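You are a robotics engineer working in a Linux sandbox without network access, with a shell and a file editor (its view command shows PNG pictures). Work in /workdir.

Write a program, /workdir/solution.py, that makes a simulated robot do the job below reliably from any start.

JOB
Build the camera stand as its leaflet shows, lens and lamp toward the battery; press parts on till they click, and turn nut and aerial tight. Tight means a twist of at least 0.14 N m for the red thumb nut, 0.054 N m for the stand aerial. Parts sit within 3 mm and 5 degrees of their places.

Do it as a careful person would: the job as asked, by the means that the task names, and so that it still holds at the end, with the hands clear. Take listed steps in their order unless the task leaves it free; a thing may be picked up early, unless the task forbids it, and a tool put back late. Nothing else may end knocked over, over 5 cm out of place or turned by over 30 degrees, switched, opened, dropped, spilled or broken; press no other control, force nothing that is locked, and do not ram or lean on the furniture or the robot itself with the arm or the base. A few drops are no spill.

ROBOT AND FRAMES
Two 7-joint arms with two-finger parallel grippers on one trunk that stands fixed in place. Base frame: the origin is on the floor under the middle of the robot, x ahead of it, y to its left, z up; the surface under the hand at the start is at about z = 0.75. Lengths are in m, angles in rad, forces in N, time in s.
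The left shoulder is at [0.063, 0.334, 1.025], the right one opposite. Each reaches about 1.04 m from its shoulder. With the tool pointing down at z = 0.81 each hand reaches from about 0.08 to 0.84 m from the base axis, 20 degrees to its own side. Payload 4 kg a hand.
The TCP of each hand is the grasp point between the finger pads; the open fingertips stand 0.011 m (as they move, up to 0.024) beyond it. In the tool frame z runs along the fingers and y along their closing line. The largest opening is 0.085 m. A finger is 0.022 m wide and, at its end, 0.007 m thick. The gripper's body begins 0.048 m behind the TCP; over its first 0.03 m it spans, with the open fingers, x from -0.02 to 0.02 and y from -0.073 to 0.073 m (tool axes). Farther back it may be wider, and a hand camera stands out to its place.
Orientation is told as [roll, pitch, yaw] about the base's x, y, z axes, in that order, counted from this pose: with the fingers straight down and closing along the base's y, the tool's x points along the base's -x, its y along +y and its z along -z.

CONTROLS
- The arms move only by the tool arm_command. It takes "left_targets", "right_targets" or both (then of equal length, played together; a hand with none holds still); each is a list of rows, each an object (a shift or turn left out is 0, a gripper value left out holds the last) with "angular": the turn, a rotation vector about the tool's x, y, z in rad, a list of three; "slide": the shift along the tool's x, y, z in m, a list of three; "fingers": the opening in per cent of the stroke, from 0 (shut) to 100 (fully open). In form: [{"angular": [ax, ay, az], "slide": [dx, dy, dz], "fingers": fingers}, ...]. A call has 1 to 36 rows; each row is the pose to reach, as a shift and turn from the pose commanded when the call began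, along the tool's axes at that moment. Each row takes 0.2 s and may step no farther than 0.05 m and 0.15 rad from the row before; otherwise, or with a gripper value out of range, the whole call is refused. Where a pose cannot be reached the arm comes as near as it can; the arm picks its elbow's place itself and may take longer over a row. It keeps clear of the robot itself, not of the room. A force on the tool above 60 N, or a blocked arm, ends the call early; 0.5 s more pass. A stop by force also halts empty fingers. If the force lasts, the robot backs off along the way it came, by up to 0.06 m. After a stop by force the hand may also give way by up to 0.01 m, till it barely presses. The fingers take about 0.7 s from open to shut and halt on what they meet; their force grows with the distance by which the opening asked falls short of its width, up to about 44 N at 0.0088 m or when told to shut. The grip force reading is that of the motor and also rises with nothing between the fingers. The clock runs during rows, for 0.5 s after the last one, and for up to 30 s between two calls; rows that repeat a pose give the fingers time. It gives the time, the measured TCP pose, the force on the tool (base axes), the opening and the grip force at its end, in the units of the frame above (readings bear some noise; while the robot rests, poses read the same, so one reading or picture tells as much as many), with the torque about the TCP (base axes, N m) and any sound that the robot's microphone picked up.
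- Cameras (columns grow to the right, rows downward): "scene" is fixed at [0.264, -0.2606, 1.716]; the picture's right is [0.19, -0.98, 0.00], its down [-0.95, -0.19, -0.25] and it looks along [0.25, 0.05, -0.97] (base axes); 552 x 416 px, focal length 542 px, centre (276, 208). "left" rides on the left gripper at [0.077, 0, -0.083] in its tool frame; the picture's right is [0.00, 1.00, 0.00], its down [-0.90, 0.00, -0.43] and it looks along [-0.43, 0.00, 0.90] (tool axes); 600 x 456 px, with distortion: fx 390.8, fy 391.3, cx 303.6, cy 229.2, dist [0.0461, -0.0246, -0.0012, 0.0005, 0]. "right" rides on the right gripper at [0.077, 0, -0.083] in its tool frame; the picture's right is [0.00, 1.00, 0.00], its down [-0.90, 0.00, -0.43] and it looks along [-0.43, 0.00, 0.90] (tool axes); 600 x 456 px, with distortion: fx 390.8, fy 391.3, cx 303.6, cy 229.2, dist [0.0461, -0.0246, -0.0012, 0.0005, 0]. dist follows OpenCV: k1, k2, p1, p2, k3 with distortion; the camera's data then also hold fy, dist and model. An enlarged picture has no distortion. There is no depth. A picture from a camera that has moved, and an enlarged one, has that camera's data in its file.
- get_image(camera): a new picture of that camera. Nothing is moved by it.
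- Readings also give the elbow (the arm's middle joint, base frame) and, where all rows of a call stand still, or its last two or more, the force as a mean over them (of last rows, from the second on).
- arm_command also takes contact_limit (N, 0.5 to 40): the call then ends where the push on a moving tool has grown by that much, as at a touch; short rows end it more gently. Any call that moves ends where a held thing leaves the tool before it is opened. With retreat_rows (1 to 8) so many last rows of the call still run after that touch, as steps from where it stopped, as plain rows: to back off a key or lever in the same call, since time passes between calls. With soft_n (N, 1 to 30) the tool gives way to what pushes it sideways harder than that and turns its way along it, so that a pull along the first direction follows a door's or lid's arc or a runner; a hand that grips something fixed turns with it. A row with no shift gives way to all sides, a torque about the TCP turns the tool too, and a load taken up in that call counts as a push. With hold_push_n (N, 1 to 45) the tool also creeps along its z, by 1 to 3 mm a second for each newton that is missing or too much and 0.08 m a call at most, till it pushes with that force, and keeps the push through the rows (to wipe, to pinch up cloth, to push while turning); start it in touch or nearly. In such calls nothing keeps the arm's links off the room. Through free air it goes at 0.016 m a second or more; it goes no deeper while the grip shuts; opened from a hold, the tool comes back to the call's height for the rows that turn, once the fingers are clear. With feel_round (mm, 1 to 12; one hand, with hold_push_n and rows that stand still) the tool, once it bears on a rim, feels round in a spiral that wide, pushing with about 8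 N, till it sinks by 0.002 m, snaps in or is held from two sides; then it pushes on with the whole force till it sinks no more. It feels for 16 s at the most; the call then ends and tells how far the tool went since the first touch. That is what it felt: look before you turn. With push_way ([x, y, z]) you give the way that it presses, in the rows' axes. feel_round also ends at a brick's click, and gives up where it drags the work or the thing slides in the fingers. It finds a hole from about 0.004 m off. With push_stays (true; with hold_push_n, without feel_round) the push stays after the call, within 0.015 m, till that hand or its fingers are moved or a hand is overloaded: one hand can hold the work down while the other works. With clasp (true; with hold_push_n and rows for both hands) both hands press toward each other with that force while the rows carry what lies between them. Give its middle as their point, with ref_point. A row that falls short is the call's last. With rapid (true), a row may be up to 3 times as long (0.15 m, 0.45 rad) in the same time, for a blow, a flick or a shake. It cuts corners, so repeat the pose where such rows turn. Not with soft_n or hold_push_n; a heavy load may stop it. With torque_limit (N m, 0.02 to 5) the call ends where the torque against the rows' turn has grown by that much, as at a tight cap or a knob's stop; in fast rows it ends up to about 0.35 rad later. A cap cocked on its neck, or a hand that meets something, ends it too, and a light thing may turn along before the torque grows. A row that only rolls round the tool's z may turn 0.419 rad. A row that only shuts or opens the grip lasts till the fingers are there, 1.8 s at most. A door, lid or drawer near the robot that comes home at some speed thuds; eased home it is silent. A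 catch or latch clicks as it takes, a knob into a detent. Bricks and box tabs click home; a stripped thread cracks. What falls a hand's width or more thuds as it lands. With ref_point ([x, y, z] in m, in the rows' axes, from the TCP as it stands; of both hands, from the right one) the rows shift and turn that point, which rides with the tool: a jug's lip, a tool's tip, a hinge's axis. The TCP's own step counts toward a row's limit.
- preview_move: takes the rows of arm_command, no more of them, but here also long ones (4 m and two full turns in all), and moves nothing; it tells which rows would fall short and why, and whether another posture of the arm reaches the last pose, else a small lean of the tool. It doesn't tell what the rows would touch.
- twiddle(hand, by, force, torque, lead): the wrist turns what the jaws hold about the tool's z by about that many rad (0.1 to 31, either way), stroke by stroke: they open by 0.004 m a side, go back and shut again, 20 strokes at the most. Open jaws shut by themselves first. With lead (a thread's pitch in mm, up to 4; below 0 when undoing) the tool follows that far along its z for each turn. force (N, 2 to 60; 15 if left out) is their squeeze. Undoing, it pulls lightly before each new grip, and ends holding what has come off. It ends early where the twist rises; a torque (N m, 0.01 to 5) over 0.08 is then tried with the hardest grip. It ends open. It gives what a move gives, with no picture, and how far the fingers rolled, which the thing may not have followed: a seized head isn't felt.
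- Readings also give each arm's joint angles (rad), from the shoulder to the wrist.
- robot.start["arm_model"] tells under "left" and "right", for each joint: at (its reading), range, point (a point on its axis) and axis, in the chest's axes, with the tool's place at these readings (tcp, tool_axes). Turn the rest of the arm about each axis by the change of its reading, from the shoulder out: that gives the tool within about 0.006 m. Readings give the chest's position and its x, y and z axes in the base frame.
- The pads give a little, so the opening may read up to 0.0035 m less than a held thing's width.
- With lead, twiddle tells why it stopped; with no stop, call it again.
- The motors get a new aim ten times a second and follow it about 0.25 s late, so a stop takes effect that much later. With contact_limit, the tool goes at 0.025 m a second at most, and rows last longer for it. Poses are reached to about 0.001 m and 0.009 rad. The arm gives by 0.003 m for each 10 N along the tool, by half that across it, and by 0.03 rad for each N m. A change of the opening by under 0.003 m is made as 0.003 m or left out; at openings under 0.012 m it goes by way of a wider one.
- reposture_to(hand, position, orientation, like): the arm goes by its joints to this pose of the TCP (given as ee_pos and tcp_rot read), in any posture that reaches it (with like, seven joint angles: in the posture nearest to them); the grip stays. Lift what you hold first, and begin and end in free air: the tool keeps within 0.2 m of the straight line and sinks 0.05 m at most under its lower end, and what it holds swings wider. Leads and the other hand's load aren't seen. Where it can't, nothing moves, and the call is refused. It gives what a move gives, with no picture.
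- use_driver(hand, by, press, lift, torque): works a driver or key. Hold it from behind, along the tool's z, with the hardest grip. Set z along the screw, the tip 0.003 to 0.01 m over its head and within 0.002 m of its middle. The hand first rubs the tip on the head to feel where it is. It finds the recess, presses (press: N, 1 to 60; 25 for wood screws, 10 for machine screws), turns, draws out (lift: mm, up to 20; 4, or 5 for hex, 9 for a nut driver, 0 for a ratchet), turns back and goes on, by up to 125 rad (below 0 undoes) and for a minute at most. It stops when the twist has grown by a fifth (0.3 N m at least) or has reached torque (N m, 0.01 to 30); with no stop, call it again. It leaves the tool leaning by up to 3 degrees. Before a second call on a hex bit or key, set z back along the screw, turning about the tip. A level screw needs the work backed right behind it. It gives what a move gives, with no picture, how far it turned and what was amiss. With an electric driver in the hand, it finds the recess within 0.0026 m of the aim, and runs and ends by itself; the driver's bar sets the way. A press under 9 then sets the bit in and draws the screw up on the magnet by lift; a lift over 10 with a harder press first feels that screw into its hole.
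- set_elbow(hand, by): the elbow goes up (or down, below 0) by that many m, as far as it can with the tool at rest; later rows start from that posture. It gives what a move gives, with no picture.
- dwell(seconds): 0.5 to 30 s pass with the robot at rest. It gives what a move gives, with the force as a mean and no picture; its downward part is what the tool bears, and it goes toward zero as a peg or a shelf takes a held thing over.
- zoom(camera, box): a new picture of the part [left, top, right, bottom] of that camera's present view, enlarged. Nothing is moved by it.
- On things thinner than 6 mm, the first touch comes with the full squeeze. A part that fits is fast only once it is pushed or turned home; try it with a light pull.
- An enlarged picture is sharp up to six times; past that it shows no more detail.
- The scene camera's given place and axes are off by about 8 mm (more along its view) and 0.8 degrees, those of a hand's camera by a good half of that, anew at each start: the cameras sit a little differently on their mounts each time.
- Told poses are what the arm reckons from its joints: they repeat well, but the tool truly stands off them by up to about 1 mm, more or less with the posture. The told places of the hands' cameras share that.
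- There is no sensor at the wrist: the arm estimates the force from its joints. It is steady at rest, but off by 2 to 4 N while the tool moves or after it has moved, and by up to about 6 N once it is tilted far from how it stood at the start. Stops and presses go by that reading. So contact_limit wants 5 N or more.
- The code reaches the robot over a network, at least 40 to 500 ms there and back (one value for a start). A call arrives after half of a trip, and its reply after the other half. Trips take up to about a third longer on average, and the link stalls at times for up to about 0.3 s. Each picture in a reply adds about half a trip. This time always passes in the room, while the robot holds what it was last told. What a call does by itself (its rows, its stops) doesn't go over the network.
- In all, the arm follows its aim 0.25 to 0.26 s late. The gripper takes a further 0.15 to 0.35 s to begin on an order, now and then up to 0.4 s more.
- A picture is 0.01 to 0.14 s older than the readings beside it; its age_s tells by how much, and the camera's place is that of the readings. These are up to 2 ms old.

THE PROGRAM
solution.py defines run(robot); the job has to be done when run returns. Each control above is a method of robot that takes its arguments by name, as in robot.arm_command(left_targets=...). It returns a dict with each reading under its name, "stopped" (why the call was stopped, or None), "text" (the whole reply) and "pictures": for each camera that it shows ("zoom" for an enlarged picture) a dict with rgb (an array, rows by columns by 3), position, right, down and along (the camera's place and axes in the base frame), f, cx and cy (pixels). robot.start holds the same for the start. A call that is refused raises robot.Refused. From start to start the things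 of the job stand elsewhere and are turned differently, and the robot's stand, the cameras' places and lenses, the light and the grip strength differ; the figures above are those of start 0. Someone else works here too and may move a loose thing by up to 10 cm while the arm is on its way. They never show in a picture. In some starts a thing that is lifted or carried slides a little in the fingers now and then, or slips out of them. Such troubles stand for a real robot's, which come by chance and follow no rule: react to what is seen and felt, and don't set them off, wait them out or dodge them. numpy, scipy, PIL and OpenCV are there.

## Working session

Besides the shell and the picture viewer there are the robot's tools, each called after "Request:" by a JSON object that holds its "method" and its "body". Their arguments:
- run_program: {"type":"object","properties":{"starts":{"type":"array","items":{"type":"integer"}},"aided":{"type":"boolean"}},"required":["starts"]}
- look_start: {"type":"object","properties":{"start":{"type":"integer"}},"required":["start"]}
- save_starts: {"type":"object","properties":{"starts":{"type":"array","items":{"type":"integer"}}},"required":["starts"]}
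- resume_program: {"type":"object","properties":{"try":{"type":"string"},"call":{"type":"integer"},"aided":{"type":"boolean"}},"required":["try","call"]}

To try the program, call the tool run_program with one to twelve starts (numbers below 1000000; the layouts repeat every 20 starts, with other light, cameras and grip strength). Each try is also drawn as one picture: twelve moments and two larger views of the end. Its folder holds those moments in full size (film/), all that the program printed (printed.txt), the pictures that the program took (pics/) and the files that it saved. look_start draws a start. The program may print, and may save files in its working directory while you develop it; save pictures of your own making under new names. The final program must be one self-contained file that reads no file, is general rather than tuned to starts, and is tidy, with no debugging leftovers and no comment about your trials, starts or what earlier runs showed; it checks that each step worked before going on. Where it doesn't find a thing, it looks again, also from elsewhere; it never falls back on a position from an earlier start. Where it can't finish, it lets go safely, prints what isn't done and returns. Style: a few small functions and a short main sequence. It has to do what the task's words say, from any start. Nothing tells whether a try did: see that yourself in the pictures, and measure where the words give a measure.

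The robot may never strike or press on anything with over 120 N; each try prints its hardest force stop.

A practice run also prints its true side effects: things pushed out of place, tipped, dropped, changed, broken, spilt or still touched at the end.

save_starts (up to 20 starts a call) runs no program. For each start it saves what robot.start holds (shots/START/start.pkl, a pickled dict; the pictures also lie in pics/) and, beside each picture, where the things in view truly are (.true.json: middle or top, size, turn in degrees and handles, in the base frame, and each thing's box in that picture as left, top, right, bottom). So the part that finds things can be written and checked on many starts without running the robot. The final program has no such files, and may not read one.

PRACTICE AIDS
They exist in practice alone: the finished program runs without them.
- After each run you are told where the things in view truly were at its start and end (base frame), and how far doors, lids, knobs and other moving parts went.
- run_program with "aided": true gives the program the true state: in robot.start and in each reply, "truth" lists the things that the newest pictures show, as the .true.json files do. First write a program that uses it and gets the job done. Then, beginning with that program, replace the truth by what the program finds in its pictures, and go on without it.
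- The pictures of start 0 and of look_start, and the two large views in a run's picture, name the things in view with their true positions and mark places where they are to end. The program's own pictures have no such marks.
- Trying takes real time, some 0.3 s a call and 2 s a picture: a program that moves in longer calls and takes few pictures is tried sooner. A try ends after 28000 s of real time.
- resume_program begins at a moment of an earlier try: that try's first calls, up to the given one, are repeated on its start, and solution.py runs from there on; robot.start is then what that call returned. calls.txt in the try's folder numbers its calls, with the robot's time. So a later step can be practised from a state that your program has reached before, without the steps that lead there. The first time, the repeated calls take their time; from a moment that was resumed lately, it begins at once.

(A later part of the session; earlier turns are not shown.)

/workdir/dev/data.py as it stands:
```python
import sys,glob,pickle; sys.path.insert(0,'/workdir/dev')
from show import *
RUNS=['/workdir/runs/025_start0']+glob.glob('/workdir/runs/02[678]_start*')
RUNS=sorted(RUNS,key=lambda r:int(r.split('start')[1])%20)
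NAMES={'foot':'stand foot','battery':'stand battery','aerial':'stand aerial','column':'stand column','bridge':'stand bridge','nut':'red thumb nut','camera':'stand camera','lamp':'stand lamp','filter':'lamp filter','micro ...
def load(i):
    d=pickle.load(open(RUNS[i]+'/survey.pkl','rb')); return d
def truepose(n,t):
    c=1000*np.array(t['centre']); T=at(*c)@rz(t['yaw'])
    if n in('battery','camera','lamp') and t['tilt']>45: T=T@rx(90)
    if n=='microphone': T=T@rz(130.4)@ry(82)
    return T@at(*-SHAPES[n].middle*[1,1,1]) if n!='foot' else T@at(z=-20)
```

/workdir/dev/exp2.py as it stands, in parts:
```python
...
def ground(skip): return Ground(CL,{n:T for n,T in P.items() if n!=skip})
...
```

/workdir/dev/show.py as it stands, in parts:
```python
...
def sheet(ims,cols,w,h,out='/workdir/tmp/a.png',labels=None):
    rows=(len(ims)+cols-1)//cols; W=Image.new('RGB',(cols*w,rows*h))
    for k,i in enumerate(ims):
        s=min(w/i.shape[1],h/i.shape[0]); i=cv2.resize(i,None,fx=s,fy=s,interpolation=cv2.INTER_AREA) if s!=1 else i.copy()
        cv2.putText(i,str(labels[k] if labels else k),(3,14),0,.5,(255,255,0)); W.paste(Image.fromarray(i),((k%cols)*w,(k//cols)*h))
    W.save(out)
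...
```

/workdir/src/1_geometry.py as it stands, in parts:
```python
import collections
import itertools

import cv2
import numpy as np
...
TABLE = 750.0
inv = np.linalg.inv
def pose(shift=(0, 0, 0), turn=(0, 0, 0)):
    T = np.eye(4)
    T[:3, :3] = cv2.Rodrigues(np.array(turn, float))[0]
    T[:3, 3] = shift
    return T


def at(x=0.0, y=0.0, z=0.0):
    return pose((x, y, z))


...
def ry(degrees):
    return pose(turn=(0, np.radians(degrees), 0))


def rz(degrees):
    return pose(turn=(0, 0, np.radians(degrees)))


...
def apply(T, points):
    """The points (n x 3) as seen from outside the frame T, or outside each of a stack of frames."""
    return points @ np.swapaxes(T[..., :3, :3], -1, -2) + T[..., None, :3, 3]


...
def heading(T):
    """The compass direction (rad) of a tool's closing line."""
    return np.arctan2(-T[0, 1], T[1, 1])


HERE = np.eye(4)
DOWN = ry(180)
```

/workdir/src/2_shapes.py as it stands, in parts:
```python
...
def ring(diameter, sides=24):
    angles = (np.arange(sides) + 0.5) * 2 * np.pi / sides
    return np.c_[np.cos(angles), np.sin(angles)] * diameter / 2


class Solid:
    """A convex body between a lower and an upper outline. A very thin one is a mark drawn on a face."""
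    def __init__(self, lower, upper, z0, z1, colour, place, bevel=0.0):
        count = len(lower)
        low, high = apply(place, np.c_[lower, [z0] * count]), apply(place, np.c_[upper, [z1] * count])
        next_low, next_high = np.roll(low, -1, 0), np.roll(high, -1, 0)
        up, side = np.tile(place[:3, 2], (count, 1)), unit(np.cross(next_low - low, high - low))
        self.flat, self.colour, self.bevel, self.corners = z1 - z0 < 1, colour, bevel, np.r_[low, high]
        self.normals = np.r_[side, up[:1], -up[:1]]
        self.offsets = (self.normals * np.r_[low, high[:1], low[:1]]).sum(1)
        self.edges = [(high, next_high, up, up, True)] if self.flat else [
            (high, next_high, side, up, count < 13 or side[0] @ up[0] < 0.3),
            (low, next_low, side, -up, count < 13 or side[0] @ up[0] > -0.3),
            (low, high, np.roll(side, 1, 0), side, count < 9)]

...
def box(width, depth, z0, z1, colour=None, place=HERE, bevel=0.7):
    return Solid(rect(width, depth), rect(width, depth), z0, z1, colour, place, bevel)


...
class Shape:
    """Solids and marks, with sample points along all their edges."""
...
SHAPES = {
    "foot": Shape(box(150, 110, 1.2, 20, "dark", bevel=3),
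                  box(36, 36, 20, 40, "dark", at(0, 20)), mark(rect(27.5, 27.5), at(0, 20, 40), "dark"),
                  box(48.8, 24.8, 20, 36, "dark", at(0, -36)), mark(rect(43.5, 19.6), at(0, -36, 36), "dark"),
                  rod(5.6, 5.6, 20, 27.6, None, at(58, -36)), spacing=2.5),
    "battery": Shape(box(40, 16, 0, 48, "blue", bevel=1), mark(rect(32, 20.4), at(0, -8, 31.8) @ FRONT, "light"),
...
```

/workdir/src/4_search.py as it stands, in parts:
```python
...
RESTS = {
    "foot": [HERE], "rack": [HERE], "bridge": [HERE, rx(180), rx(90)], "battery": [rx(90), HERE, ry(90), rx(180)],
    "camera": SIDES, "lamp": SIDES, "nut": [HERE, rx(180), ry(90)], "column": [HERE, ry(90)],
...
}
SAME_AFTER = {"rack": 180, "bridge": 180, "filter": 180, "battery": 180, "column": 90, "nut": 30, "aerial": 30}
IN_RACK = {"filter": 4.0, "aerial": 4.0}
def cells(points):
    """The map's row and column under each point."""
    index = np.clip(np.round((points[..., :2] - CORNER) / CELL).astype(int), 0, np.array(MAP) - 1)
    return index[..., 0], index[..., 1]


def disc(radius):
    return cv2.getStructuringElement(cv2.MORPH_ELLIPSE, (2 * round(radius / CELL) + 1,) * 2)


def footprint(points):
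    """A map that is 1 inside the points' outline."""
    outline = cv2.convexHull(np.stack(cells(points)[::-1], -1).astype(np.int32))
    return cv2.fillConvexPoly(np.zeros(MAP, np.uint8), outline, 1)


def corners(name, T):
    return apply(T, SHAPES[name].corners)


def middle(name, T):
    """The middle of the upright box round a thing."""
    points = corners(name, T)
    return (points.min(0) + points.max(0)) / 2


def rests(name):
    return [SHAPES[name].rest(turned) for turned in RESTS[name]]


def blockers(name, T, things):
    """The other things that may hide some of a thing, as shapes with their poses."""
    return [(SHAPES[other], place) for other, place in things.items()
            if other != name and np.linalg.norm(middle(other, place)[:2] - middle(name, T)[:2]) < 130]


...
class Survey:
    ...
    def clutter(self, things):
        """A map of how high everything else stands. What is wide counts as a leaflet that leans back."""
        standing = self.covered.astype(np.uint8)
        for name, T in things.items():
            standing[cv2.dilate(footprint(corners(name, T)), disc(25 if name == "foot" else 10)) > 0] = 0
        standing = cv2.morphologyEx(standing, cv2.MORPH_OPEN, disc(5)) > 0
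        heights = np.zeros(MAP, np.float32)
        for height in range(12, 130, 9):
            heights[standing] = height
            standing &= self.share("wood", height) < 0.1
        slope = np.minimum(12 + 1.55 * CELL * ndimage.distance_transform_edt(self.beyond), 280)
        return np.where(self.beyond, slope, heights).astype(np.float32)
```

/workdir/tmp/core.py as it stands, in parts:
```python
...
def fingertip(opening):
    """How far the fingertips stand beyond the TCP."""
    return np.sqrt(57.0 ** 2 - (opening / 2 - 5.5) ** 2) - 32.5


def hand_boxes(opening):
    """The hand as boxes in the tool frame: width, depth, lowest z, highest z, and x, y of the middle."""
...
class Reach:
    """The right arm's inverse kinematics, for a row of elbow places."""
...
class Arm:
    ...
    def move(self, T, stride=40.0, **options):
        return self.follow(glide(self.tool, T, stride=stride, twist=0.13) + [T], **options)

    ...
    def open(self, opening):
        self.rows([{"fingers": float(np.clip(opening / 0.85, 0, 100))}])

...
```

```bash
cd /workdir && cp -r src src_old && python3 - <<'E'
import re
def sub(path, old, new):
    s=open(path).read(); assert s.count(old)==1,(path,old,s.count(old)); open(path,'w').write(s.replace(old,new))
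sub('src/1_geometry.py','import collections\nimport itertools\n','import collections\nimport functools\nimport itertools\n')
sub('src/2_shapes.py','''        count = len(lower)
''','''        self.moved = lambda T: Solid(lower, upper, z0, z1, colour, T @ place, bevel)
        count = len(lower)
''')
sub('src/2_shapes.py','''    "foot": Shape(box(150, 110, 1.2, 20, "dark", bevel=3),
''','''    "foot": Shape(box(100, 60, 0, 1.2), box(150, 110, 1.2, 20, "dark", bevel=3),
''')
sub('src/4_search.py','''"foot": [HERE], "rack"''','''"stand": [HERE], "rack"''')
sub('src/4_search.py','''name == "foot"''','''name == "stand"''')
sub('src/4_search.py','''SAME_AFTER = {"rack": 180, "bridge": 180, "filter": 180, "battery": 180, "column": 90, "nut": 30, "aerial": 30}''',
'''SAME_AFTER = {"rack": 180, "bridge": 180, "filter": 180, "battery": 180, "column": 90, "nut": 30, "aerial": 30,
              "microphone": 30}''')
sub('src/4_search.py','''def blockers(name''','''def alternatives(name, T):
    """All the ways in which a thing may lie where it seems to lie, square to the pose T."""
    level = T[:3, np.abs(T[2, :3]).argmin()]
    spot = pose((*middle(name, T)[:2], TABLE), (0, 0, np.arctan2(level[1], level[0])))
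    found = [T]
    for rest, yaw in itertools.product(rests(name), (0, 90, 180, 270)):
        if not any(alike(name, spot @ rz(yaw) @ rest, other) for other in found):
            found.append(spot @ rz(yaw) @ rest)
    return found


def alike(name, A, B):
    """Whether a thing looks the same in both attitudes."""
    between, period = inv(A) @ B, SAME_AFTER.get(name, 360)
    return between[2, 2] > 0.9 and abs((np.degrees(heading(between)) + period / 2) % period - period / 2) < 20


def blockers(name''')
E
cat > src/6_plan.py <<'E'
# ---------------------------------------------------------------- planning

@functools.lru_cache
def hand_points(opening):
    """Points all over the hand (tool frame), and which of them belong to the pads."""
    groups = []
    for width, depth, z0, z1, x, y in hand_boxes(opening):
        step = 7 if depth < 10 else 14
        axes = [np.linspace(low, high, int((high - low) / step) + 2) for low, high in
                ((x - width / 2, x + width / 2), (y - depth / 2, y + depth / 2), (z0, z1))]
        grid = np.stack(np.meshgrid(*axes, indexing="ij"), -1)
        skin = np.ones(grid.shape[:3], bool)
        skin[1:-1, 1:-1, 1:-1] = False
        groups.append(np.c_[grid[skin], np.full(skin.sum(), depth < 10)])
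    points = np.vstack(groups)
    return points[:, :3], points[:, 3] > 0


class Ground:
    """A map of how high things stand on the table, grown by several margins, and the wall beside it."""

    MARGINS, PRICES = (0, 2.5, 5, 10, 20), np.array([100, 3, 1.5, 1, 0.5])

    def __init__(self, clutter, wall, things):
        heights, self.wall = clutter.copy(), wall
        for name, T in things.items():
            for solid in SHAPES[name].solids:
                points = apply(T, solid.corners)
                heights = np.maximum(heights, footprint(points) * np.float32(points[:, 2].max() - TABLE))
        self.levels = np.array([cv2.dilate(heights + margin * (heights > 0), disc(margin)) for margin in self.MARGINS])

    def under(self, points):
        """How far each point lies under the map, for each margin."""
        row, column = cells(points)
        return self.levels[:, row, column] + np.float32(TABLE - points[..., 2])

    def price(self, poses, points):
        """What it costs to have the points at each of the poses: 0 with room to spare, 100 or more on a clash."""
        points = apply(np.array(poses), points)
        aside = points[..., 1].min(-1) - self.wall
        return self.PRICES @ (self.under(points).max(-1) > 0.5) + 100 * (aside < 5) + 3 * (aside < 30)

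    def hand_price(self, tools, opening):
        points, pads = hand_points(opening)
        low = apply(np.array(tools), points[~pads])[..., 2].min(-1) < TABLE + 5
        return np.maximum(self.price(tools, points[~pads]), 0.6 * self.price(tools, points[pads])) + 100 * low

    def inward(self, T):
        """The pose, moved as far from the wall as an upright hand needs to turn."""
        return at(y=max(0, self.wall + 125 - T[1, 3])) @ T

    def spots(self, near, count=6):
        """Free places on the table where a part can be put down, the roomiest and nearest first."""
        spots = np.array([at(x, y, TABLE) for x in range(340, 660, 20) for y in range(-560, -60, 20)])
        places, found = spots[:, :2, 3], []
        prices = np.linalg.norm(places - near[:2], axis=1) / 200 + np.linalg.norm(places - [500, -300], axis=1) / 200
        for diameter in (40, 80, 130, 190):
            prices += self.price(spots, np.c_[ring(diameter, 40), np.full(40, diameter / 8)]) * 2 / diameter
        for _ in range(count):
            found.append(spots[prices.argmin()])
            prices[np.linalg.norm(places - found[-1][:2, 3], axis=1) < 70] = np.inf
        return found


# At which turns of the hand (degrees) each part may be gripped, how high above its underside the fingertips are
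# in a grip from above, and at what height a slanting or sideways grip aims.
ROUND, SQUARE = range(0, 360, 30), (0, 90, 180, 270)
GRIPS = {
    "battery": (SQUARE, 24, 24), "aerial": (ROUND, 26, 30), "column": (SQUARE, 56, 58), "bridge": (SQUARE, 2.5, 5),
    "nut": (ROUND, 3.5, 8), "camera": (SQUARE, 22, 26), "lamp": (SQUARE, 24, 28), "filter": (SQUARE, 44.5, 46),
    "microphone": (SQUARE, 42, 44),
}
LEANS = (0, 35, -35, 55, -55, 90, -90, 125, -125, 145, -145, 180)

# The leaflet's steps in their order. Each part goes on a parent, at a pose in that one's frame, in one of some
# turns, and is held at one of some turns of the hand. It meets its seat `entry` mm above that pose, and slides on
# freely until `touch` mm are left.
Seat = collections.namedtuple("Seat", "parent pose turns holds entry touch")
SEATS = {
    "battery": Seat("foot", at(0, -36, 20), (0,), SQUARE, 16, 3),
    "aerial": Seat("foot", at(58, -36, 20), ROUND, ROUND, 7.6, 3.2),
    "column": Seat("foot", at(0, 20, 20), SQUARE, SQUARE, 20, 1),
    "bridge": Seat("column", at(z=85), (0, 180), SQUARE, 24, 0),
    "nut": Seat("column", at(z=95), ROUND, ROUND, 14, 7.3),
    "camera": Seat("bridge", at(-58, 0, 10), (0,), (90, 270), 8.7, 2),
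    "lamp": Seat("bridge", at(58, 0, 10), (0,), (90, 270), 8.7, 2),
    "filter": Seat("lamp", at(0, -14.6, 11.6), (0, 180), SQUARE, 40, 0),
    "microphone": Seat("camera", at(0, 0, 34), ROUND, SQUARE, 14, 1),
}
# For a thread: its pitch (mm), the twist to ask for (N m) and the least turn (rad) in which it can run home.
THREADS = {"aerial": (0.75, 0.11, 12), "nut": (1.0, 0.35, 28)}
# For a part that clicks: the hardest push (N) to give it while it is still gripped.
CLICKS = {"battery": 34, "column": 34, "camera": 0, "lamp": 0, "microphone": 0}

SPARE, BACK_OFF, REGRIP, IMPOSSIBLE = 18, at(z=-65), 6, 50
Grip = collections.namedtuple("Grip", "pose width turn")
Move = collections.namedtuple("Move", "price grip target final")


def suits(tools):
    """Whether the fingers close on a level line and the hand leans no more than the table allows."""
    slant = np.degrees(np.arctan2(tools[..., 2, 0], -tools[..., 2, 2]))
    return (np.abs(tools[..., 2, 1]) < 0.15) & (slant > -43) & (slant < 58)


def grips(name):
    """The ways to hold a part, each as the tool's pose in the part's frame."""
    turns, upright, sideways = GRIPS[name]
    for turn, lean in itertools.product(turns, LEANS):
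        aim = at(z=sideways if lean else upright) @ rz(turn) @ ry(lean) @ DOWN
        across = apply(inv(aim), SHAPES[name].corners)[:, 1]
        tips, width = aim @ at(0, (across.min() + across.max()) / 2, 10 if lean else 0), np.ptp(across)
        lacks = [(1.5 + 11 * abs(T[2, 0]) - T[2, 3]) / -T[2, 2] for T in np.array(rests(name) + [HERE]) @ tips
                 if suits(T)]
        if lacks and width < 65:
            yield Grip(tips @ at(z=-max(0, *lacks) - fingertip(width)), width, turn)


def reach_price(reach, *stages):
    room = reach.room(*stages)
    return np.where(room < 0.03, 100, 0) + 16 * (0.5 - room) ** 2


def grip_prices(ground, reach, places, grip):
    """What it costs to have the open hand round a part at each of its places, and to come and go there."""
    tools, prices = np.array(places) @ grip.pose, np.full(len(places), np.inf)
    fitting = suits(tools)
    if fitting.any():
        tools = tools[fitting]
        prices[fitting] = reach_price(reach, tools, tools @ BACK_OFF, at(z=90) @ tools) + np.max(
            [ground.hand_price(tools @ at(z=-back), round(grip.width) + SPARE) for back in (0, 30, 65)], axis=0)
    return np.where(prices < IMPOSSIBLE, prices, np.inf)


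def mount_prices(ground, reach, name, seats, grip):
    """What it costs to mount a part from this grip in each of its seats. A thread needs room to turn."""
    prices = grip_prices(ground, reach, seats, grip) + (0 if grip.turn in SEATS[name].holds else np.inf)
    upright = grip.pose[2, 2] < -0.97
    if name not in THREADS:
        return prices + (0 if upright else 15)
    sweep = [seats[0] @ rz(turn) @ grip.pose for turn in range(0, 180, 10)]
    return prices + (0 if upright and ground.hand_price(sweep, round(grip.width) + 8).max() < IMPOSSIBLE else np.inf)


def stopovers(ground, name, near):
    """Poses in which a part can be left on the table between two grips."""
    extents = [np.ptp(corners(name, rest), axis=0) for rest in rests(name)]
    steady = [rest for rest, size in zip(rests(name), extents) if min(size[:2]) > 0.15 * size[2]]
    poses = np.array([spot @ rz(yaw) @ rest for spot in ground.spots(near) for yaw in ROUND for rest in steady])
    return poses[ground.price(at(z=1) @ poses, SHAPES[name].samples[::4, :3]) < 3]


def next_move(ground, reach, name, source, seats, held=None):
    """The first of the cheapest row of moves that brings a part from `source` into one of its seats."""
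    ways = list(grips(name))
    taking = np.array([grip_prices(ground, reach, [source], grip)[0] for grip in ways])
    if held:
        ways, taking = ways + [held], np.r_[taking + np.inf, 0]
    targets = list(seats)
    prices = mounting = np.array([mount_prices(ground, reach, name, seats, grip) for grip in ways])
    if (taking + mounting.min(1)).min() > 2 * REGRIP:
        stops = stopovers(ground, name, middle(name, source))
        stopping = np.array([grip_prices(ground, reach, stops, grip) for grip in ways])
        for _ in range(4):
            onward = (stopping + prices.min(1)[:, None])[:len(ways) - bool(held)].min(0)
            prices = np.c_[mounting, stopping + REGRIP + onward]
        targets += list(stops)
    prices = prices + taking[:, None]
    way, target = np.unravel_index(prices.argmin(), prices.shape)
    return Move(prices[way, target], ways[way], targets[target], target < len(seats))
E
cat > tmp/plan.py <<'E'
import sys; sys.path.insert(0,'dev')
from data import *
import time
np.set_printoptions(precision=1,suppress=True,linewidth=200)
F={**pickle.load(open('tmp/found0.pkl','rb')),**pickle.load(open('tmp/found1.pkl','rb'))}
CAL=pickle.load(open('tmp/cal.pkl','rb'))
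sl=lambda t: round(np.degrees(np.arctan2(t[2,0],-t[2,2])))
for i in eval(sys.argv[1]):
    K,C,edge=F[i]; P=dict(CAL[i][1]); r=Reach(load(i)['start']); r.wall=edge; line=f'{i:2d}'; t0=time.time()
    for n,s in SEATS.items():
        line+=f' |{n[:3]}'
        for k in range(5):
            g=Ground(C,edge,{o:T for o,T in P.items() if o!=n}); seat=P[s.parent]@s.pose
            m=next_move(g,r,n,P[n],[seat@rz(t) for t in s.turns])
            if not np.isfinite(m.price): line+=' FAIL'; break
            line+=f' {m.price:.0f}'+('' if m.final and sl(m.target@m.grip.pose)==0 else f'({sl(P[n]@m.grip.pose)},{sl(m.target@m.grip.pose)})')
            P[n]=m.target
            if m.final: break
        P[n]=seat
    print(line,f'  {time.time()-t0:.0f}s',flush=True)
E
python3 tmp/plan.py "range(0,10)" > tmp/p0.txt & sleep 2; python3 tmp/plan.py "range(10,20)" > tmp/p1.txt; wait; cat tmp/p0.txt tmp/p1.txt
```

```text
 0 |bat 14(0,0) 6(-35,55) 0 |aer 1 |col 0 |bri 1 |nut 1 |cam 12(0,0) 6(-35,55) 0 |lam 14(0,0) 8(-35,55) 0 |fil 1 |mic 22(43,43) 16(-27,55)   15s
 1 |bat 15(0,0) 7(55,-35) 0 |aer 1 |col 0 |bri 0 |nut 1 |cam 11(-35,55) 4 |lam 8(-35,55) 0 |fil 1 |mic FAIL   10s
 2 |bat 6(-35,55) 0 |aer 1 |col 0 |bri 1 |nut 1 |cam 14(0,0) 7(-35,55) 0 |lam 12(-35,-35) 6(55,-35) 0 |fil 1 |mic 18(-27,55)   12s
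 3 |bat 13(0,0) 6(-35,55) 0 |aer 1 |col 0 |bri 1 |nut 1 |cam 14(0,0) 8(-35,55) 0 |lam 12(0,0) 6(-35,55) 0 |fil 1 |mic FAIL   15s
 4 |bat 14(35,35) 7(-35,55) 1 |aer 1 |col 0 |bri 0 |nut 7 |cam 14(0,0) 6(-35,55) 0 |lam 16(0,0) 7(-35,55) 0 |fil 1 |mic 22(-8,-8) 15(-27,55)   17s
 5 |bat 13(0,0) 6(-35,55) 0 |aer FAIL |col 0 |bri 0 |nut 1 |cam 7(-35,55) 0 |lam 13(0,0) 7(-35,55) 0 |fil 1 |mic 19(-27,55)   16s
 6 |bat 14(0,0) 6(-35,55) 0 |aer 1 |col 0 |bri 2 |nut 1 |cam 6(55,-35) 0 |lam 15(0,0) 7(-35,55) 1 |fil 1 |mic FAIL   14s
 7 |bat 13(0,0) 7(-35,55) 0 |aer 1 |col 0 |bri 1 |nut 1 |cam 13(-35,-35) 7(-35,55) 1 |lam 13(0,0) 7(55,-35) 0 |fil 1 |mic FAIL   15s
 8 |bat 10(-35,55) 1 |aer 1 |col 1 |bri FAIL |nut 2 |cam 7(-35,55) 0 |lam 8(-35,55) 1 |fil 1 |mic 22(43,43) 15(47,-35)   9s
 9 |bat 6(-35,55) 0 |aer 1 |col 0 |bri 1 |nut 1 |cam 13(-35,55) 0 |lam 13(-35,-35) 7(-35,55) 0 |fil 1 |mic 16(-27,55)   11s
10 |bat 10(-35,55) 1 |aer 1 |col 0 |bri 7(35,35) 0 |nut 1 |cam 10(-35,55) 0 |lam FAIL |fil 1 |mic 16(47,-35)   9s
11 |bat FAIL |aer 1 |col 0 |bri 1 |nut 1 |cam 13(0,0) 6(-35,55) 0 |lam 6(55,-35) 0 |fil 1 |mic FAIL   10s
12 |bat 13(0,0) 7(-35,55) 0 |aer 1 |col 0 |bri 1 |nut 1 |cam 6(-35,55) 0 |lam 8(-35,55) 0 |fil 1 |mic 21(-8,-8) 15(47,-35)   10s
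13 |bat 7(-35,55) 0 |aer 1 |col 0 |bri 0 |nut 2 |cam 12(0,0) 6(-35,55) 0 |lam 12(-35,-35) 6(-35,55) 0 |fil 1 |mic 16(-27,55)   12s
14 |bat 12(0,0) 6(-35,55) 0 |aer 1 |col 0 |bri 2 |nut 2 |cam 11(-35,55) 1 |lam 13(0,0) 7(-35,55) 0 |fil 1 |mic FAIL   13s
15 |bat 7(-35,55) 0 |aer 1 |col 0 |bri FAIL |nut 1 |cam FAIL |lam FAIL |fil 1 |mic 15(-27,55)   10s
16 |bat 7(-35,55) 0 |aer 2 |col 0 |bri 1 |nut 1 |cam 6(-35,55) 0 |lam 13(0,0) 7(-35,55) 1 |fil 1 |mic 15(-27,55)   11s
17 |bat 8(-35,55) 0 |aer 1 |col 0 |bri 2 |nut 1 |cam 9(-35,55) 0 |lam 12(0,0) 6(-35,55) 0 |fil 1 |mic 22(8,8) 15(47,-35)   12s
18 |bat 14(0,0) 7(-35,55) 1 |aer 1 |col 0 |bri 1 |nut 1 |cam 9(-35,55) 0 |lam 12(0,0) 6(-35,55) 0 |fil 1 |mic 22(8,8) 15(47,-35)   14s
19 |bat 8(-35,55) 0 |aer 1 |col 0 |bri 1 |nut 1 |cam 12(0,0) 6(-35,55) 0 |lam 10(-35,55) 0 |fil 1 |mic 15(-27,55)   11s
```

```bash
cd /workdir && cat > tmp/maps.py <<'E'
import sys; sys.path.insert(0,'dev')
from data import *
F={**pickle.load(open('tmp/found0.pkl','rb')),**pickle.load(open('tmp/found1.pkl','rb'))}
CAL=pickle.load(open('tmp/cal.pkl','rb')); ims=[]; L=[]
for i,n in ((1,'microphone'),(3,'microphone'),(6,'microphone'),(7,'microphone'),(8,'bridge'),(10,'lamp'),(11,'battery'),(11,'microphone'),(14,'microphone'),(15,'bridge'),(15,'camera'),(15,'lamp')):
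    K,C,edge=F[i]; P=CAL[i][1]; c=middle(n,P[n]); s=1.6; W=400
    px=lambda p:np.c_[W/2-(p[:,1]-c[1])*s,W/2-(p[:,0]-c[0])*s].astype(np.int32)
    v,u=np.indices((W,W)); pts=np.stack([c[0]-(v-W/2)/s,c[1]-(u-W/2)/s],-1)
    im=np.zeros((W,W,3),'u1')+60; im[...,0]=np.clip(60+C[cells(pts)]*4,0,255)
    for o,T in P.items():
        for so in SHAPES[o].solids: cv2.polylines(im,[cv2.convexHull(px(apply(T,so.corners)))],True,(0,255,0) if o==n else (255,255,255))
        cv2.putText(im,o[:4],tuple(int(a) for a in px(middle(o,T)[None])[0]),0,.4,(0,255,255))
    ims.append(im); L.append(f'{i} {n} {c[:2].round()}')
sheet(ims,4,400,400,labels=L)
E
python3 tmp/maps.py
```

```text
(no output)
```

View /workdir/tmp/a.png

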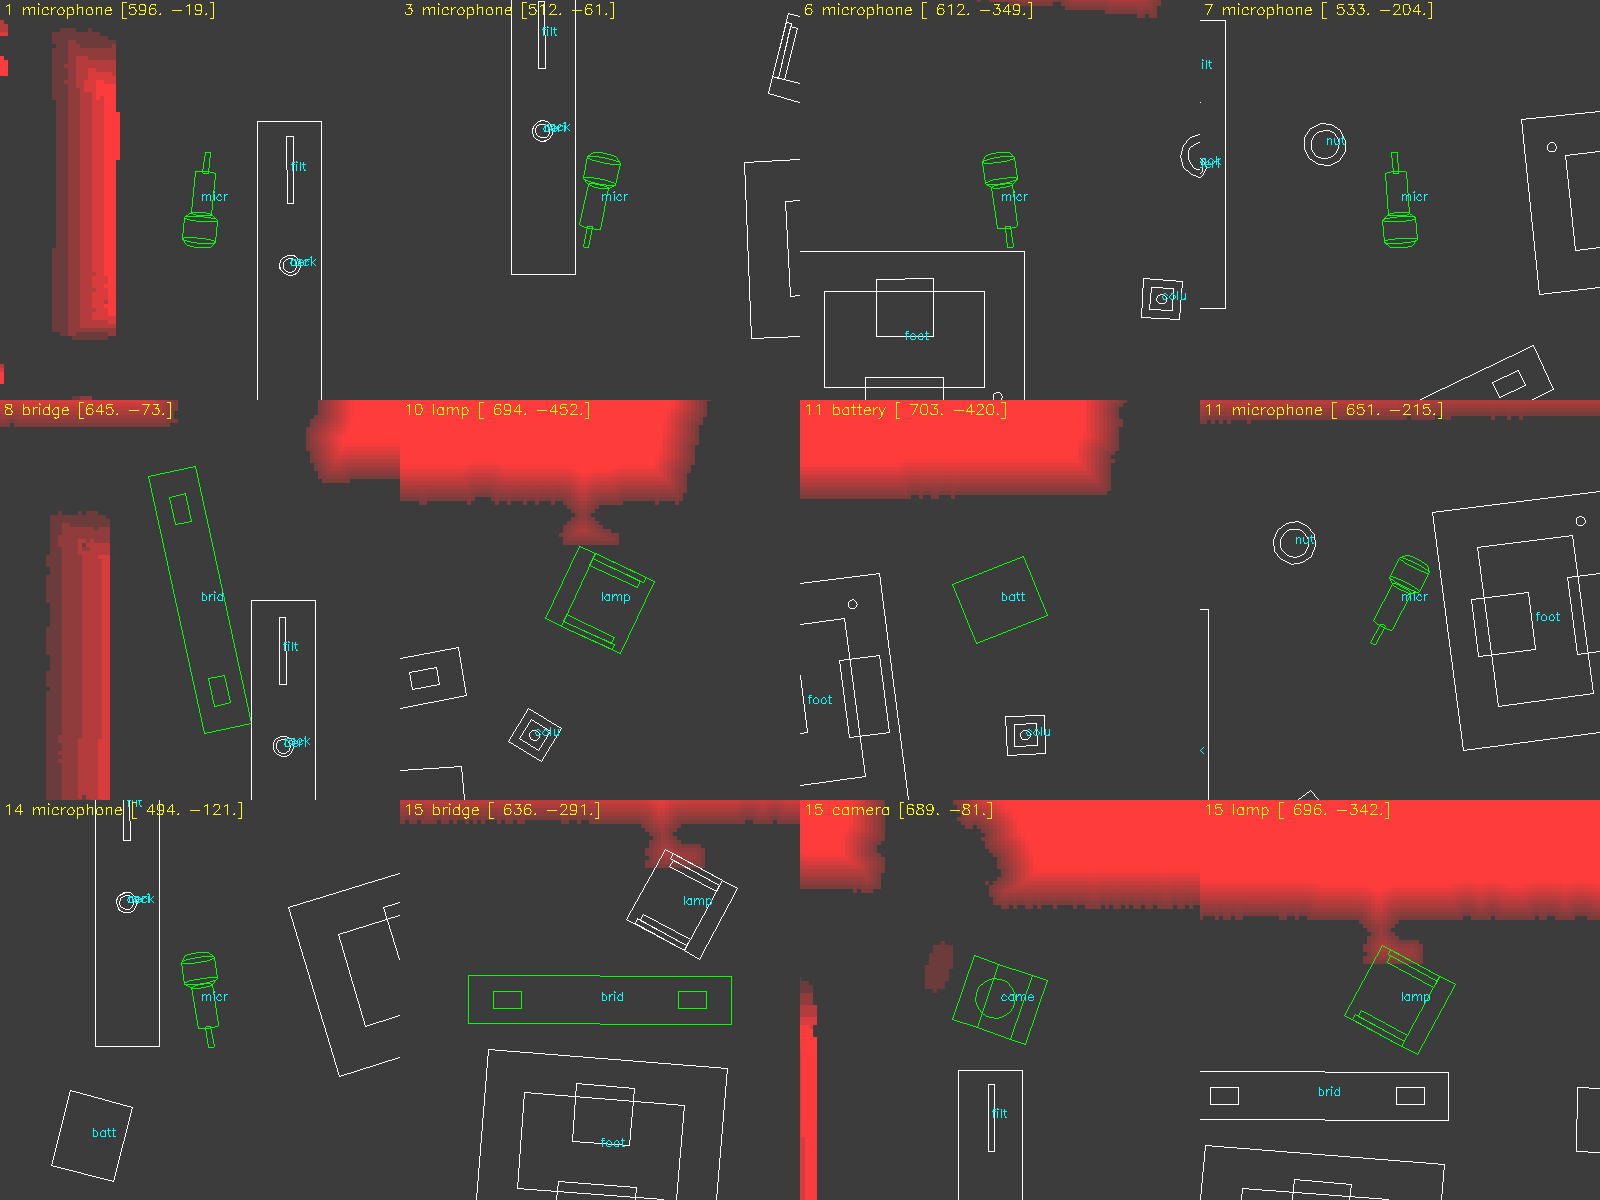

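```bash
cd /workdir
python3 - <<'E'
s=open('src/6_plan.py').read()
a=s.index('SPARE, BACK_OFF')
s=s[:a]+'''BACK_OFF, REGRIP, IMPOSSIBLE = at(z=-65), 6, 50
Grip = collections.namedtuple("Grip", "pose width opening price mounts")
Move = collections.namedtuple("Move", "price grip target final")


def suits(tools):
    """Whether the fingers close on a level line and the hand leans no more than the table allows."""
    slant = np.degrees(np.arctan2(tools[..., 2, 0], -tools[..., 2, 2]))
    return (np.abs(tools[..., 2, 1]) < 0.15) & (slant > -43) & (slant < 58)


def aims(name):
    """Places for the fingertips in a part's frame, each with a price and whether the part can be mounted from it."""
    turns, upright, sideways = GRIPS[name]
    for turn, lean in itertools.product(turns, LEANS):
        aim = at(z=sideways if lean else upright) @ rz(turn) @ ry(lean) @ DOWN
        yield aim @ at(z=10 if lean else 0), 0, turn in SEATS[name].holds
    for rest, turn in itertools.product(rests(name), SQUARE):
        length, _, height = np.ptp(corners(name, rz(-turn) @ rest), axis=0)
        for share in (-0.36, -0.2, 0, 0.2, 0.36):
            aim = inv(rest) @ rz(turn) @ at(share * min(length, 100), 0, max(height - 28, 0)) @ DOWN
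            yield aim, 6 + 10 * abs(share), False


def grips(name):
    """The ways to hold a part, each with the tool's pose in the part's frame."""
    for aim, price, mounts in aims(name):
        across = apply(inv(aim), SHAPES[name].corners)[:, 1]
        tips, width = aim @ at(y=(across.min() + across.max()) / 2), np.ptp(across)
        lacks = [(1.5 + 11 * abs(T[2, 0]) - T[2, 3]) / -T[2, 2] for T in np.array(rests(name) + [HERE]) @ tips
                 if suits(T)]
        if lacks and width < 65:
            for spare, risk in ((18, 0), (7, 5)):
                yield Grip(tips @ at(z=-max(0, *lacks) - fingertip(width)), width, round(width) + spare,
                           price + risk, mounts)


def reach_price(reach, *stages):
    room = reach.room(*stages)
    return np.where(room < 0.03, 100, 0) + 16 * (0.5 - room) ** 2


def grip_prices(ground, reach, places, grip):
    """What it costs to have the open hand round a part at each of its places, and to come and go there."""
    tools, prices = np.array(places) @ grip.pose, np.full(len(places), np.inf)
    fitting = suits(tools)
    if fitting.any():
        tools = tools[fitting]
        prices[fitting] = reach_price(reach, tools, tools @ BACK_OFF, at(z=90) @ tools) + np.max(
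            [ground.hand_price(tools @ at(z=-back), grip.opening) for back in (0, 30, 65)], axis=0)
    return np.where(prices < IMPOSSIBLE, prices + grip.price / 2, np.inf)


def mount_prices(ground, reach, name, seats, grip):
    """What it costs to mount a part from this grip in each of its seats. A thread needs room to turn."""
    upright, possible = grip.pose[2, 2] < -0.97, grip.mounts
    if name in THREADS and possible:
        sweep = [seats[0] @ rz(turn) @ grip.pose for turn in range(0, 180, 10)]
        possible = upright and ground.hand_price(sweep, round(grip.width) + 8).max() < IMPOSSIBLE
    return grip_prices(ground, reach, seats, grip) + 15 * (not upright) if possible else np.full(len(seats), np.inf)


def stopovers(ground, name, near):
    """Poses in which a part can be left on the table between two grips."""
    extents = [np.ptp(corners(name, rest), axis=0) for rest in rests(name)]
    steady = [rest for rest, size in zip(rests(name), extents) if min(size[:2]) > 0.15 * size[2]]
    poses = np.array([spot @ rz(yaw) @ rest for spot in ground.spots(near) for yaw in ROUND for rest in steady])
    return poses[ground.price(at(z=1) @ poses, SHAPES[name].samples[::4, :3]) < 3]


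def takings(ground, reach, name, source):
    """The grips by which a part can be taken where it is, and their prices."""
    priced = [(grip, grip_prices(ground, reach, [source], grip)[0]) for grip in grips(name)]
    return [(grip, price) for grip, price in priced if price < np.inf]


def cheapest(starts, prices, targets, finals=0):
    """The cheapest move from one of the priced grips to one of the targets, or None."""
    moves = [Move(price + extra, grip, target, number < finals) for (grip, price), row in zip(starts, prices)
             for number, (target, extra) in enumerate(zip(targets, row)) if extra < np.inf]
    return min(moves, key=lambda move: move.price, default=None)


def move_aside(ground, reach, name, source, starts):
    """The cheapest move of a part to a free place."""
    stops = stopovers(ground, name, middle(name, source))
    return cheapest(starts, [grip_prices(ground, reach, stops, grip) for grip, _ in starts], stops)


def move_on(ground, reach, name, source, starts, seats):
    """The first of the cheapest row of moves that brings a part into one of its seats."""
    direct = cheapest(starts, [mount_prices(ground, reach, name, seats, grip) for grip, _ in starts], seats, len(seats))
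    if not starts or (direct and direct.price < 2 * REGRIP):
        return direct
    ways = [grip for grip, _ in starts] + [grip for grip in grips(name) if grip.price == 0]
    stops = stopovers(ground, name, middle(name, source))
    prices = mounting = np.array([mount_prices(ground, reach, name, seats, grip) for grip in ways])
    stopping = np.array([grip_prices(ground, reach, stops, grip) for grip in ways])
    for _ in range(4):
        onward = (stopping + prices.min(1)[:, None])[len(starts):].min(0)
        prices = np.c_[mounting, stopping + REGRIP + onward]
    return cheapest(starts, prices, [*seats, *stops], len(seats))
'''
open('src/6_plan.py','w').write(s)
E
cat > tmp/plan.py <<'E'
import sys; sys.path.insert(0,'dev')
from data import *
import time
np.set_printoptions(precision=1,suppress=True,linewidth=200)
F={**pickle.load(open('tmp/found0.pkl','rb')),**pickle.load(open('tmp/found1.pkl','rb'))}
CAL=pickle.load(open('tmp/cal.pkl','rb'))
sl=lambda t: round(np.degrees(np.arctan2(t[2,0],-t[2,2])))
for i in eval(sys.argv[1]):
    K,C,edge=F[i]; P=dict(CAL[i][1]); r=Reach(load(i)['start']); r.wall=edge; line=f'{i:2d}'; t0=time.time(); P0=dict(P)
    for n,s in SEATS.items():
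        line+=f' |{n[:3]}'
        for k in range(5):
            g=Ground(C,edge,{o:T for o,T in P.items() if o!=n}); seat=P[s.parent]@s.pose
            st=takings(g,r,n,P[n]); m=move_on(g,r,n,P[n],st,[seat@rz(t) for t in s.turns])
            if not m:
                line+=f' FAIL{len(st)}'; st=takings(Ground(C,edge,{o:T for o,T in P0.items() if o!=n}),r,n,P[n]); line+=f' early {min([p for _,p in st],default=99):.0f}'; break
            line+=f' {m.price:.0f}'+('' if m.final and sl(m.target@m.grip.pose)==0 else f'({sl(P[n]@m.grip.pose)},{sl(m.target@m.grip.pose)})')+(f'*{m.grip.price:.0f}w{m.grip.width:.0f}' if m.grip.price else '')
            P[n]=m.target
            if m.final: break
        P[n]=seat
    print(line,f'  {time.time()-t0:.0f}s',flush=True)
E
python3 tmp/plan.py "[1,3,5,6,7]" > tmp/p0.txt & sleep 2; python3 tmp/plan.py "[8,10,11,14,15]" > tmp/p1.txt; wait; cat tmp/p0.txt tmp/p1.txt
```

```text
 1 |bat 15(0,0) 7(55,-35) 0 |aer 1 |col 0 |bri 0 |nut 1 |cam 11(-35,55) 4 |lam 8(-35,55) 0 |fil 1 |mic 23(-27,55)*5w21   21s
 3 |bat 13(0,0) 6(-35,55) 0 |aer 1 |col 0 |bri 1 |nut 1 |cam 14(0,0) 8(-35,55) 0 |lam 12(0,0) 6(-35,55) 0 |fil 1 |mic FAIL0 early 99   28s
 5 |bat 13(0,0) 6(-35,55) 0 |aer FAIL80 early 0 |col 0 |bri 0 |nut 1 |cam 7(-35,55) 0 |lam 13(0,0) 7(-35,55) 0 |fil 1 |mic 19(-27,55)   31s
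 6 |bat 14(0,0) 6(-35,55) 0 |aer 1 |col 0 |bri 2 |nut 1 |cam 6(55,-35) 0 |lam 15(0,0) 7(-35,55) 1 |fil 1 |mic 31(0,0)*10w21 15(-27,55)   27s
 7 |bat 13(0,0) 7(-35,55) 0 |aer 1 |col 0 |bri 1 |nut 1 |cam 13(-35,-35) 7(-35,55) 1 |lam 13(0,0) 7(55,-35) 0 |fil 1 |mic 28(0,0)*6w60 15(47,-35)   31s
 8 |bat 10(-35,55) 1 |aer 1 |col 1 |bri 19(0,0)*8w30 2 |nut 2 |cam 7(-35,55) 0 |lam 8(-35,55) 1 |fil 1 |mic 22(43,43) 15(47,-35)   20s
10 |bat 10(-35,55) 1 |aer 1 |col 0 |bri 7(35,35) 0 |nut 1 |cam 10(-35,55) 0 |lam 23(0,0)*6w52 11(55,-35) 0 |fil 1 |mic 16(47,-35)   22s
11 |bat 19(0,0)*6w48 7(-35,55) 0 |aer 1 |col 0 |bri 1 |nut 1 |cam 13(0,0) 6(-35,55) 0 |lam 6(55,-35) 0 |fil 1 |mic FAIL0 early 6   24s
14 |bat 12(0,0) 6(-35,55) 0 |aer 1 |col 0 |bri 2 |nut 2 |cam 11(-35,55) 1 |lam 13(0,0) 7(-35,55) 0 |fil 1 |mic 32(0,0)*8w60 15(47,-35)   27s
15 |bat 7(-35,55) 0 |aer 1 |col 0 |bri 16(35,35)*5w30 1 |nut 1 |cam 23(0,0)*6w48 7(55,-35) 0 |lam 22(0,0)*8w52 7(55,-35) 0 |fil 1 |mic 15(-27,55)   25s
```

```bash
cd /workdir && python3 - <<'E'
def sub(path, old, new):
    s=open(path).read(); assert s.count(old)==1,(path,old,s.count(old)); open(path,'w').write(s.replace(old,new))
sub('src/6_plan.py','''    for rest, turn in itertools.product(rests(name), SQUARE):
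        length, _, height = np.ptp(corners(name, rz(-turn) @ rest), axis=0)
        for share in (-0.36, -0.2, 0, 0.2, 0.36):
            aim = inv(rest) @ rz(turn) @ at(share * min(length, 100), 0, max(height - 28, 0)) @ DOWN
            yield aim, 6 + 10 * abs(share), False
''','''    for rest, turn in itertools.product(rests(name), SQUARE):
        length, width, height = np.ptp(corners(name, rz(-turn) @ rest), axis=0)
        skews = (0, -12, 12) if width > 2 * length else (0,)
        for share, skew in itertools.product((-0.36, -0.2, 0, 0.2, 0.36), skews):
            aim = inv(rest) @ rz(turn + skew) @ at(share * min(length, 100), 0, max(height - 28, 0)) @ DOWN
            yield aim, 6 + 10 * abs(share) + abs(skew) / 3, False
''')
E
cat > tmp/t3.py <<'E'
import sys; sys.path.insert(0,'dev')
from data import *
np.set_printoptions(precision=1,suppress=True,linewidth=200)
F={**pickle.load(open('tmp/found0.pkl','rb')),**pickle.load(open('tmp/found1.pkl','rb'))}
CAL=pickle.load(open('tmp/cal.pkl','rb'))
i=3; n='microphone'
K,C,edge=F[i]; P=dict(CAL[i][1]); r=Reach(load(i)['start']); r.wall=edge
print(P[n][:3,3],P[n][:3,2]*10,P['rack'][:3,3],K['rack'][:3,3],K[n][:3,3])
for drop in ([],['aerial','filter']):
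  g=Ground(C,edge,{o:T for o,T in P.items() if o!=n and o not in drop})
  for gr,p in takings(g,r,n,P[n]): print(drop,round(p,1),gr.width.round(1),gr.opening,round(gr.price,1),(P[n]@gr.pose)[:3,3],np.degrees(heading(P[n]@gr.pose)).round())
E
python3 tmp/t3.py
```

```text
[481.5 -51.5 753.8] [ 9.7 -2.   1.4] [555. -25. 750.] [560.8 -24.5 750. ] [481.6 -51.5 754.4]
[] 7.7 59.4 77 13.6 [511.8 -65.2 769.9] 90.0
[] 10.2 59.4 66 18.6 [511.8 -65.2 769.9] 90.0
[] 7.8 59.4 77 12.0 [511.8 -61.9 769.9] 90.0
[] 10.3 59.4 66 17.0 [511.8 -61.9 769.9] 90.0
[] 8.6 59.4 77 10.0 [511.8 -57.8 769.9] 90.0
[] 11.1 59.4 66 15.0 [511.8 -57.8 769.9] 90.0
[] 8.6 59.4 77 10.0 [511.8 -57.8 769.9] -90.0
[] 11.1 59.4 66 15.0 [511.8 -57.8 769.9] -90.0
[] 7.8 59.4 77 12.0 [511.8 -61.9 769.9] -90.0
[] 10.3 59.4 66 17.0 [511.8 -61.9 769.9] -90.0
[] 7.7 59.4 77 13.6 [511.8 -65.2 769.9] -90.0
[] 10.2 59.4 66 18.6 [511.8 -65.2 769.9] -90.0
['aerial', 'filter'] 7.7 59.4 77 13.6 [511.8 -65.2 769.9] 90.0
['aerial', 'filter'] 10.2 59.4 66 18.6 [511.8 -65.2 769.9] 90.0
['aerial', 'filter'] 7.8 59.4 77 12.0 [511.8 -61.9 769.9] 90.0
['aerial', 'filter'] 10.3 59.4 66 17.0 [511.8 -61.9 769.9] 90.0
['aerial', 'filter'] 8.6 59.4 77 10.0 [511.8 -57.8 769.9] 90.0
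['aerial', 'filter'] 11.1 59.4 66 15.0 [511.8 -57.8 769.9] 90.0
['aerial', 'filter'] 8.6 59.4 77 10.0 [511.8 -57.8 769.9] -90.0
['aerial', 'filter'] 11.1 59.4 66 15.0 [511.8 -57.8 769.9] -90.0
['aerial', 'filter'] 7.8 59.4 77 12.0 [511.8 -61.9 769.9] -90.0
['aerial', 'filter'] 10.3 59.4 66 17.0 [511.8 -61.9 769.9] -90.0
['aerial', 'filter'] 7.7 59.4 77 13.6 [511.8 -65.2 769.9] -90.0
['aerial', 'filter'] 10.2 59.4 66 18.6 [511.8 -65.2 769.9] -90.0
```

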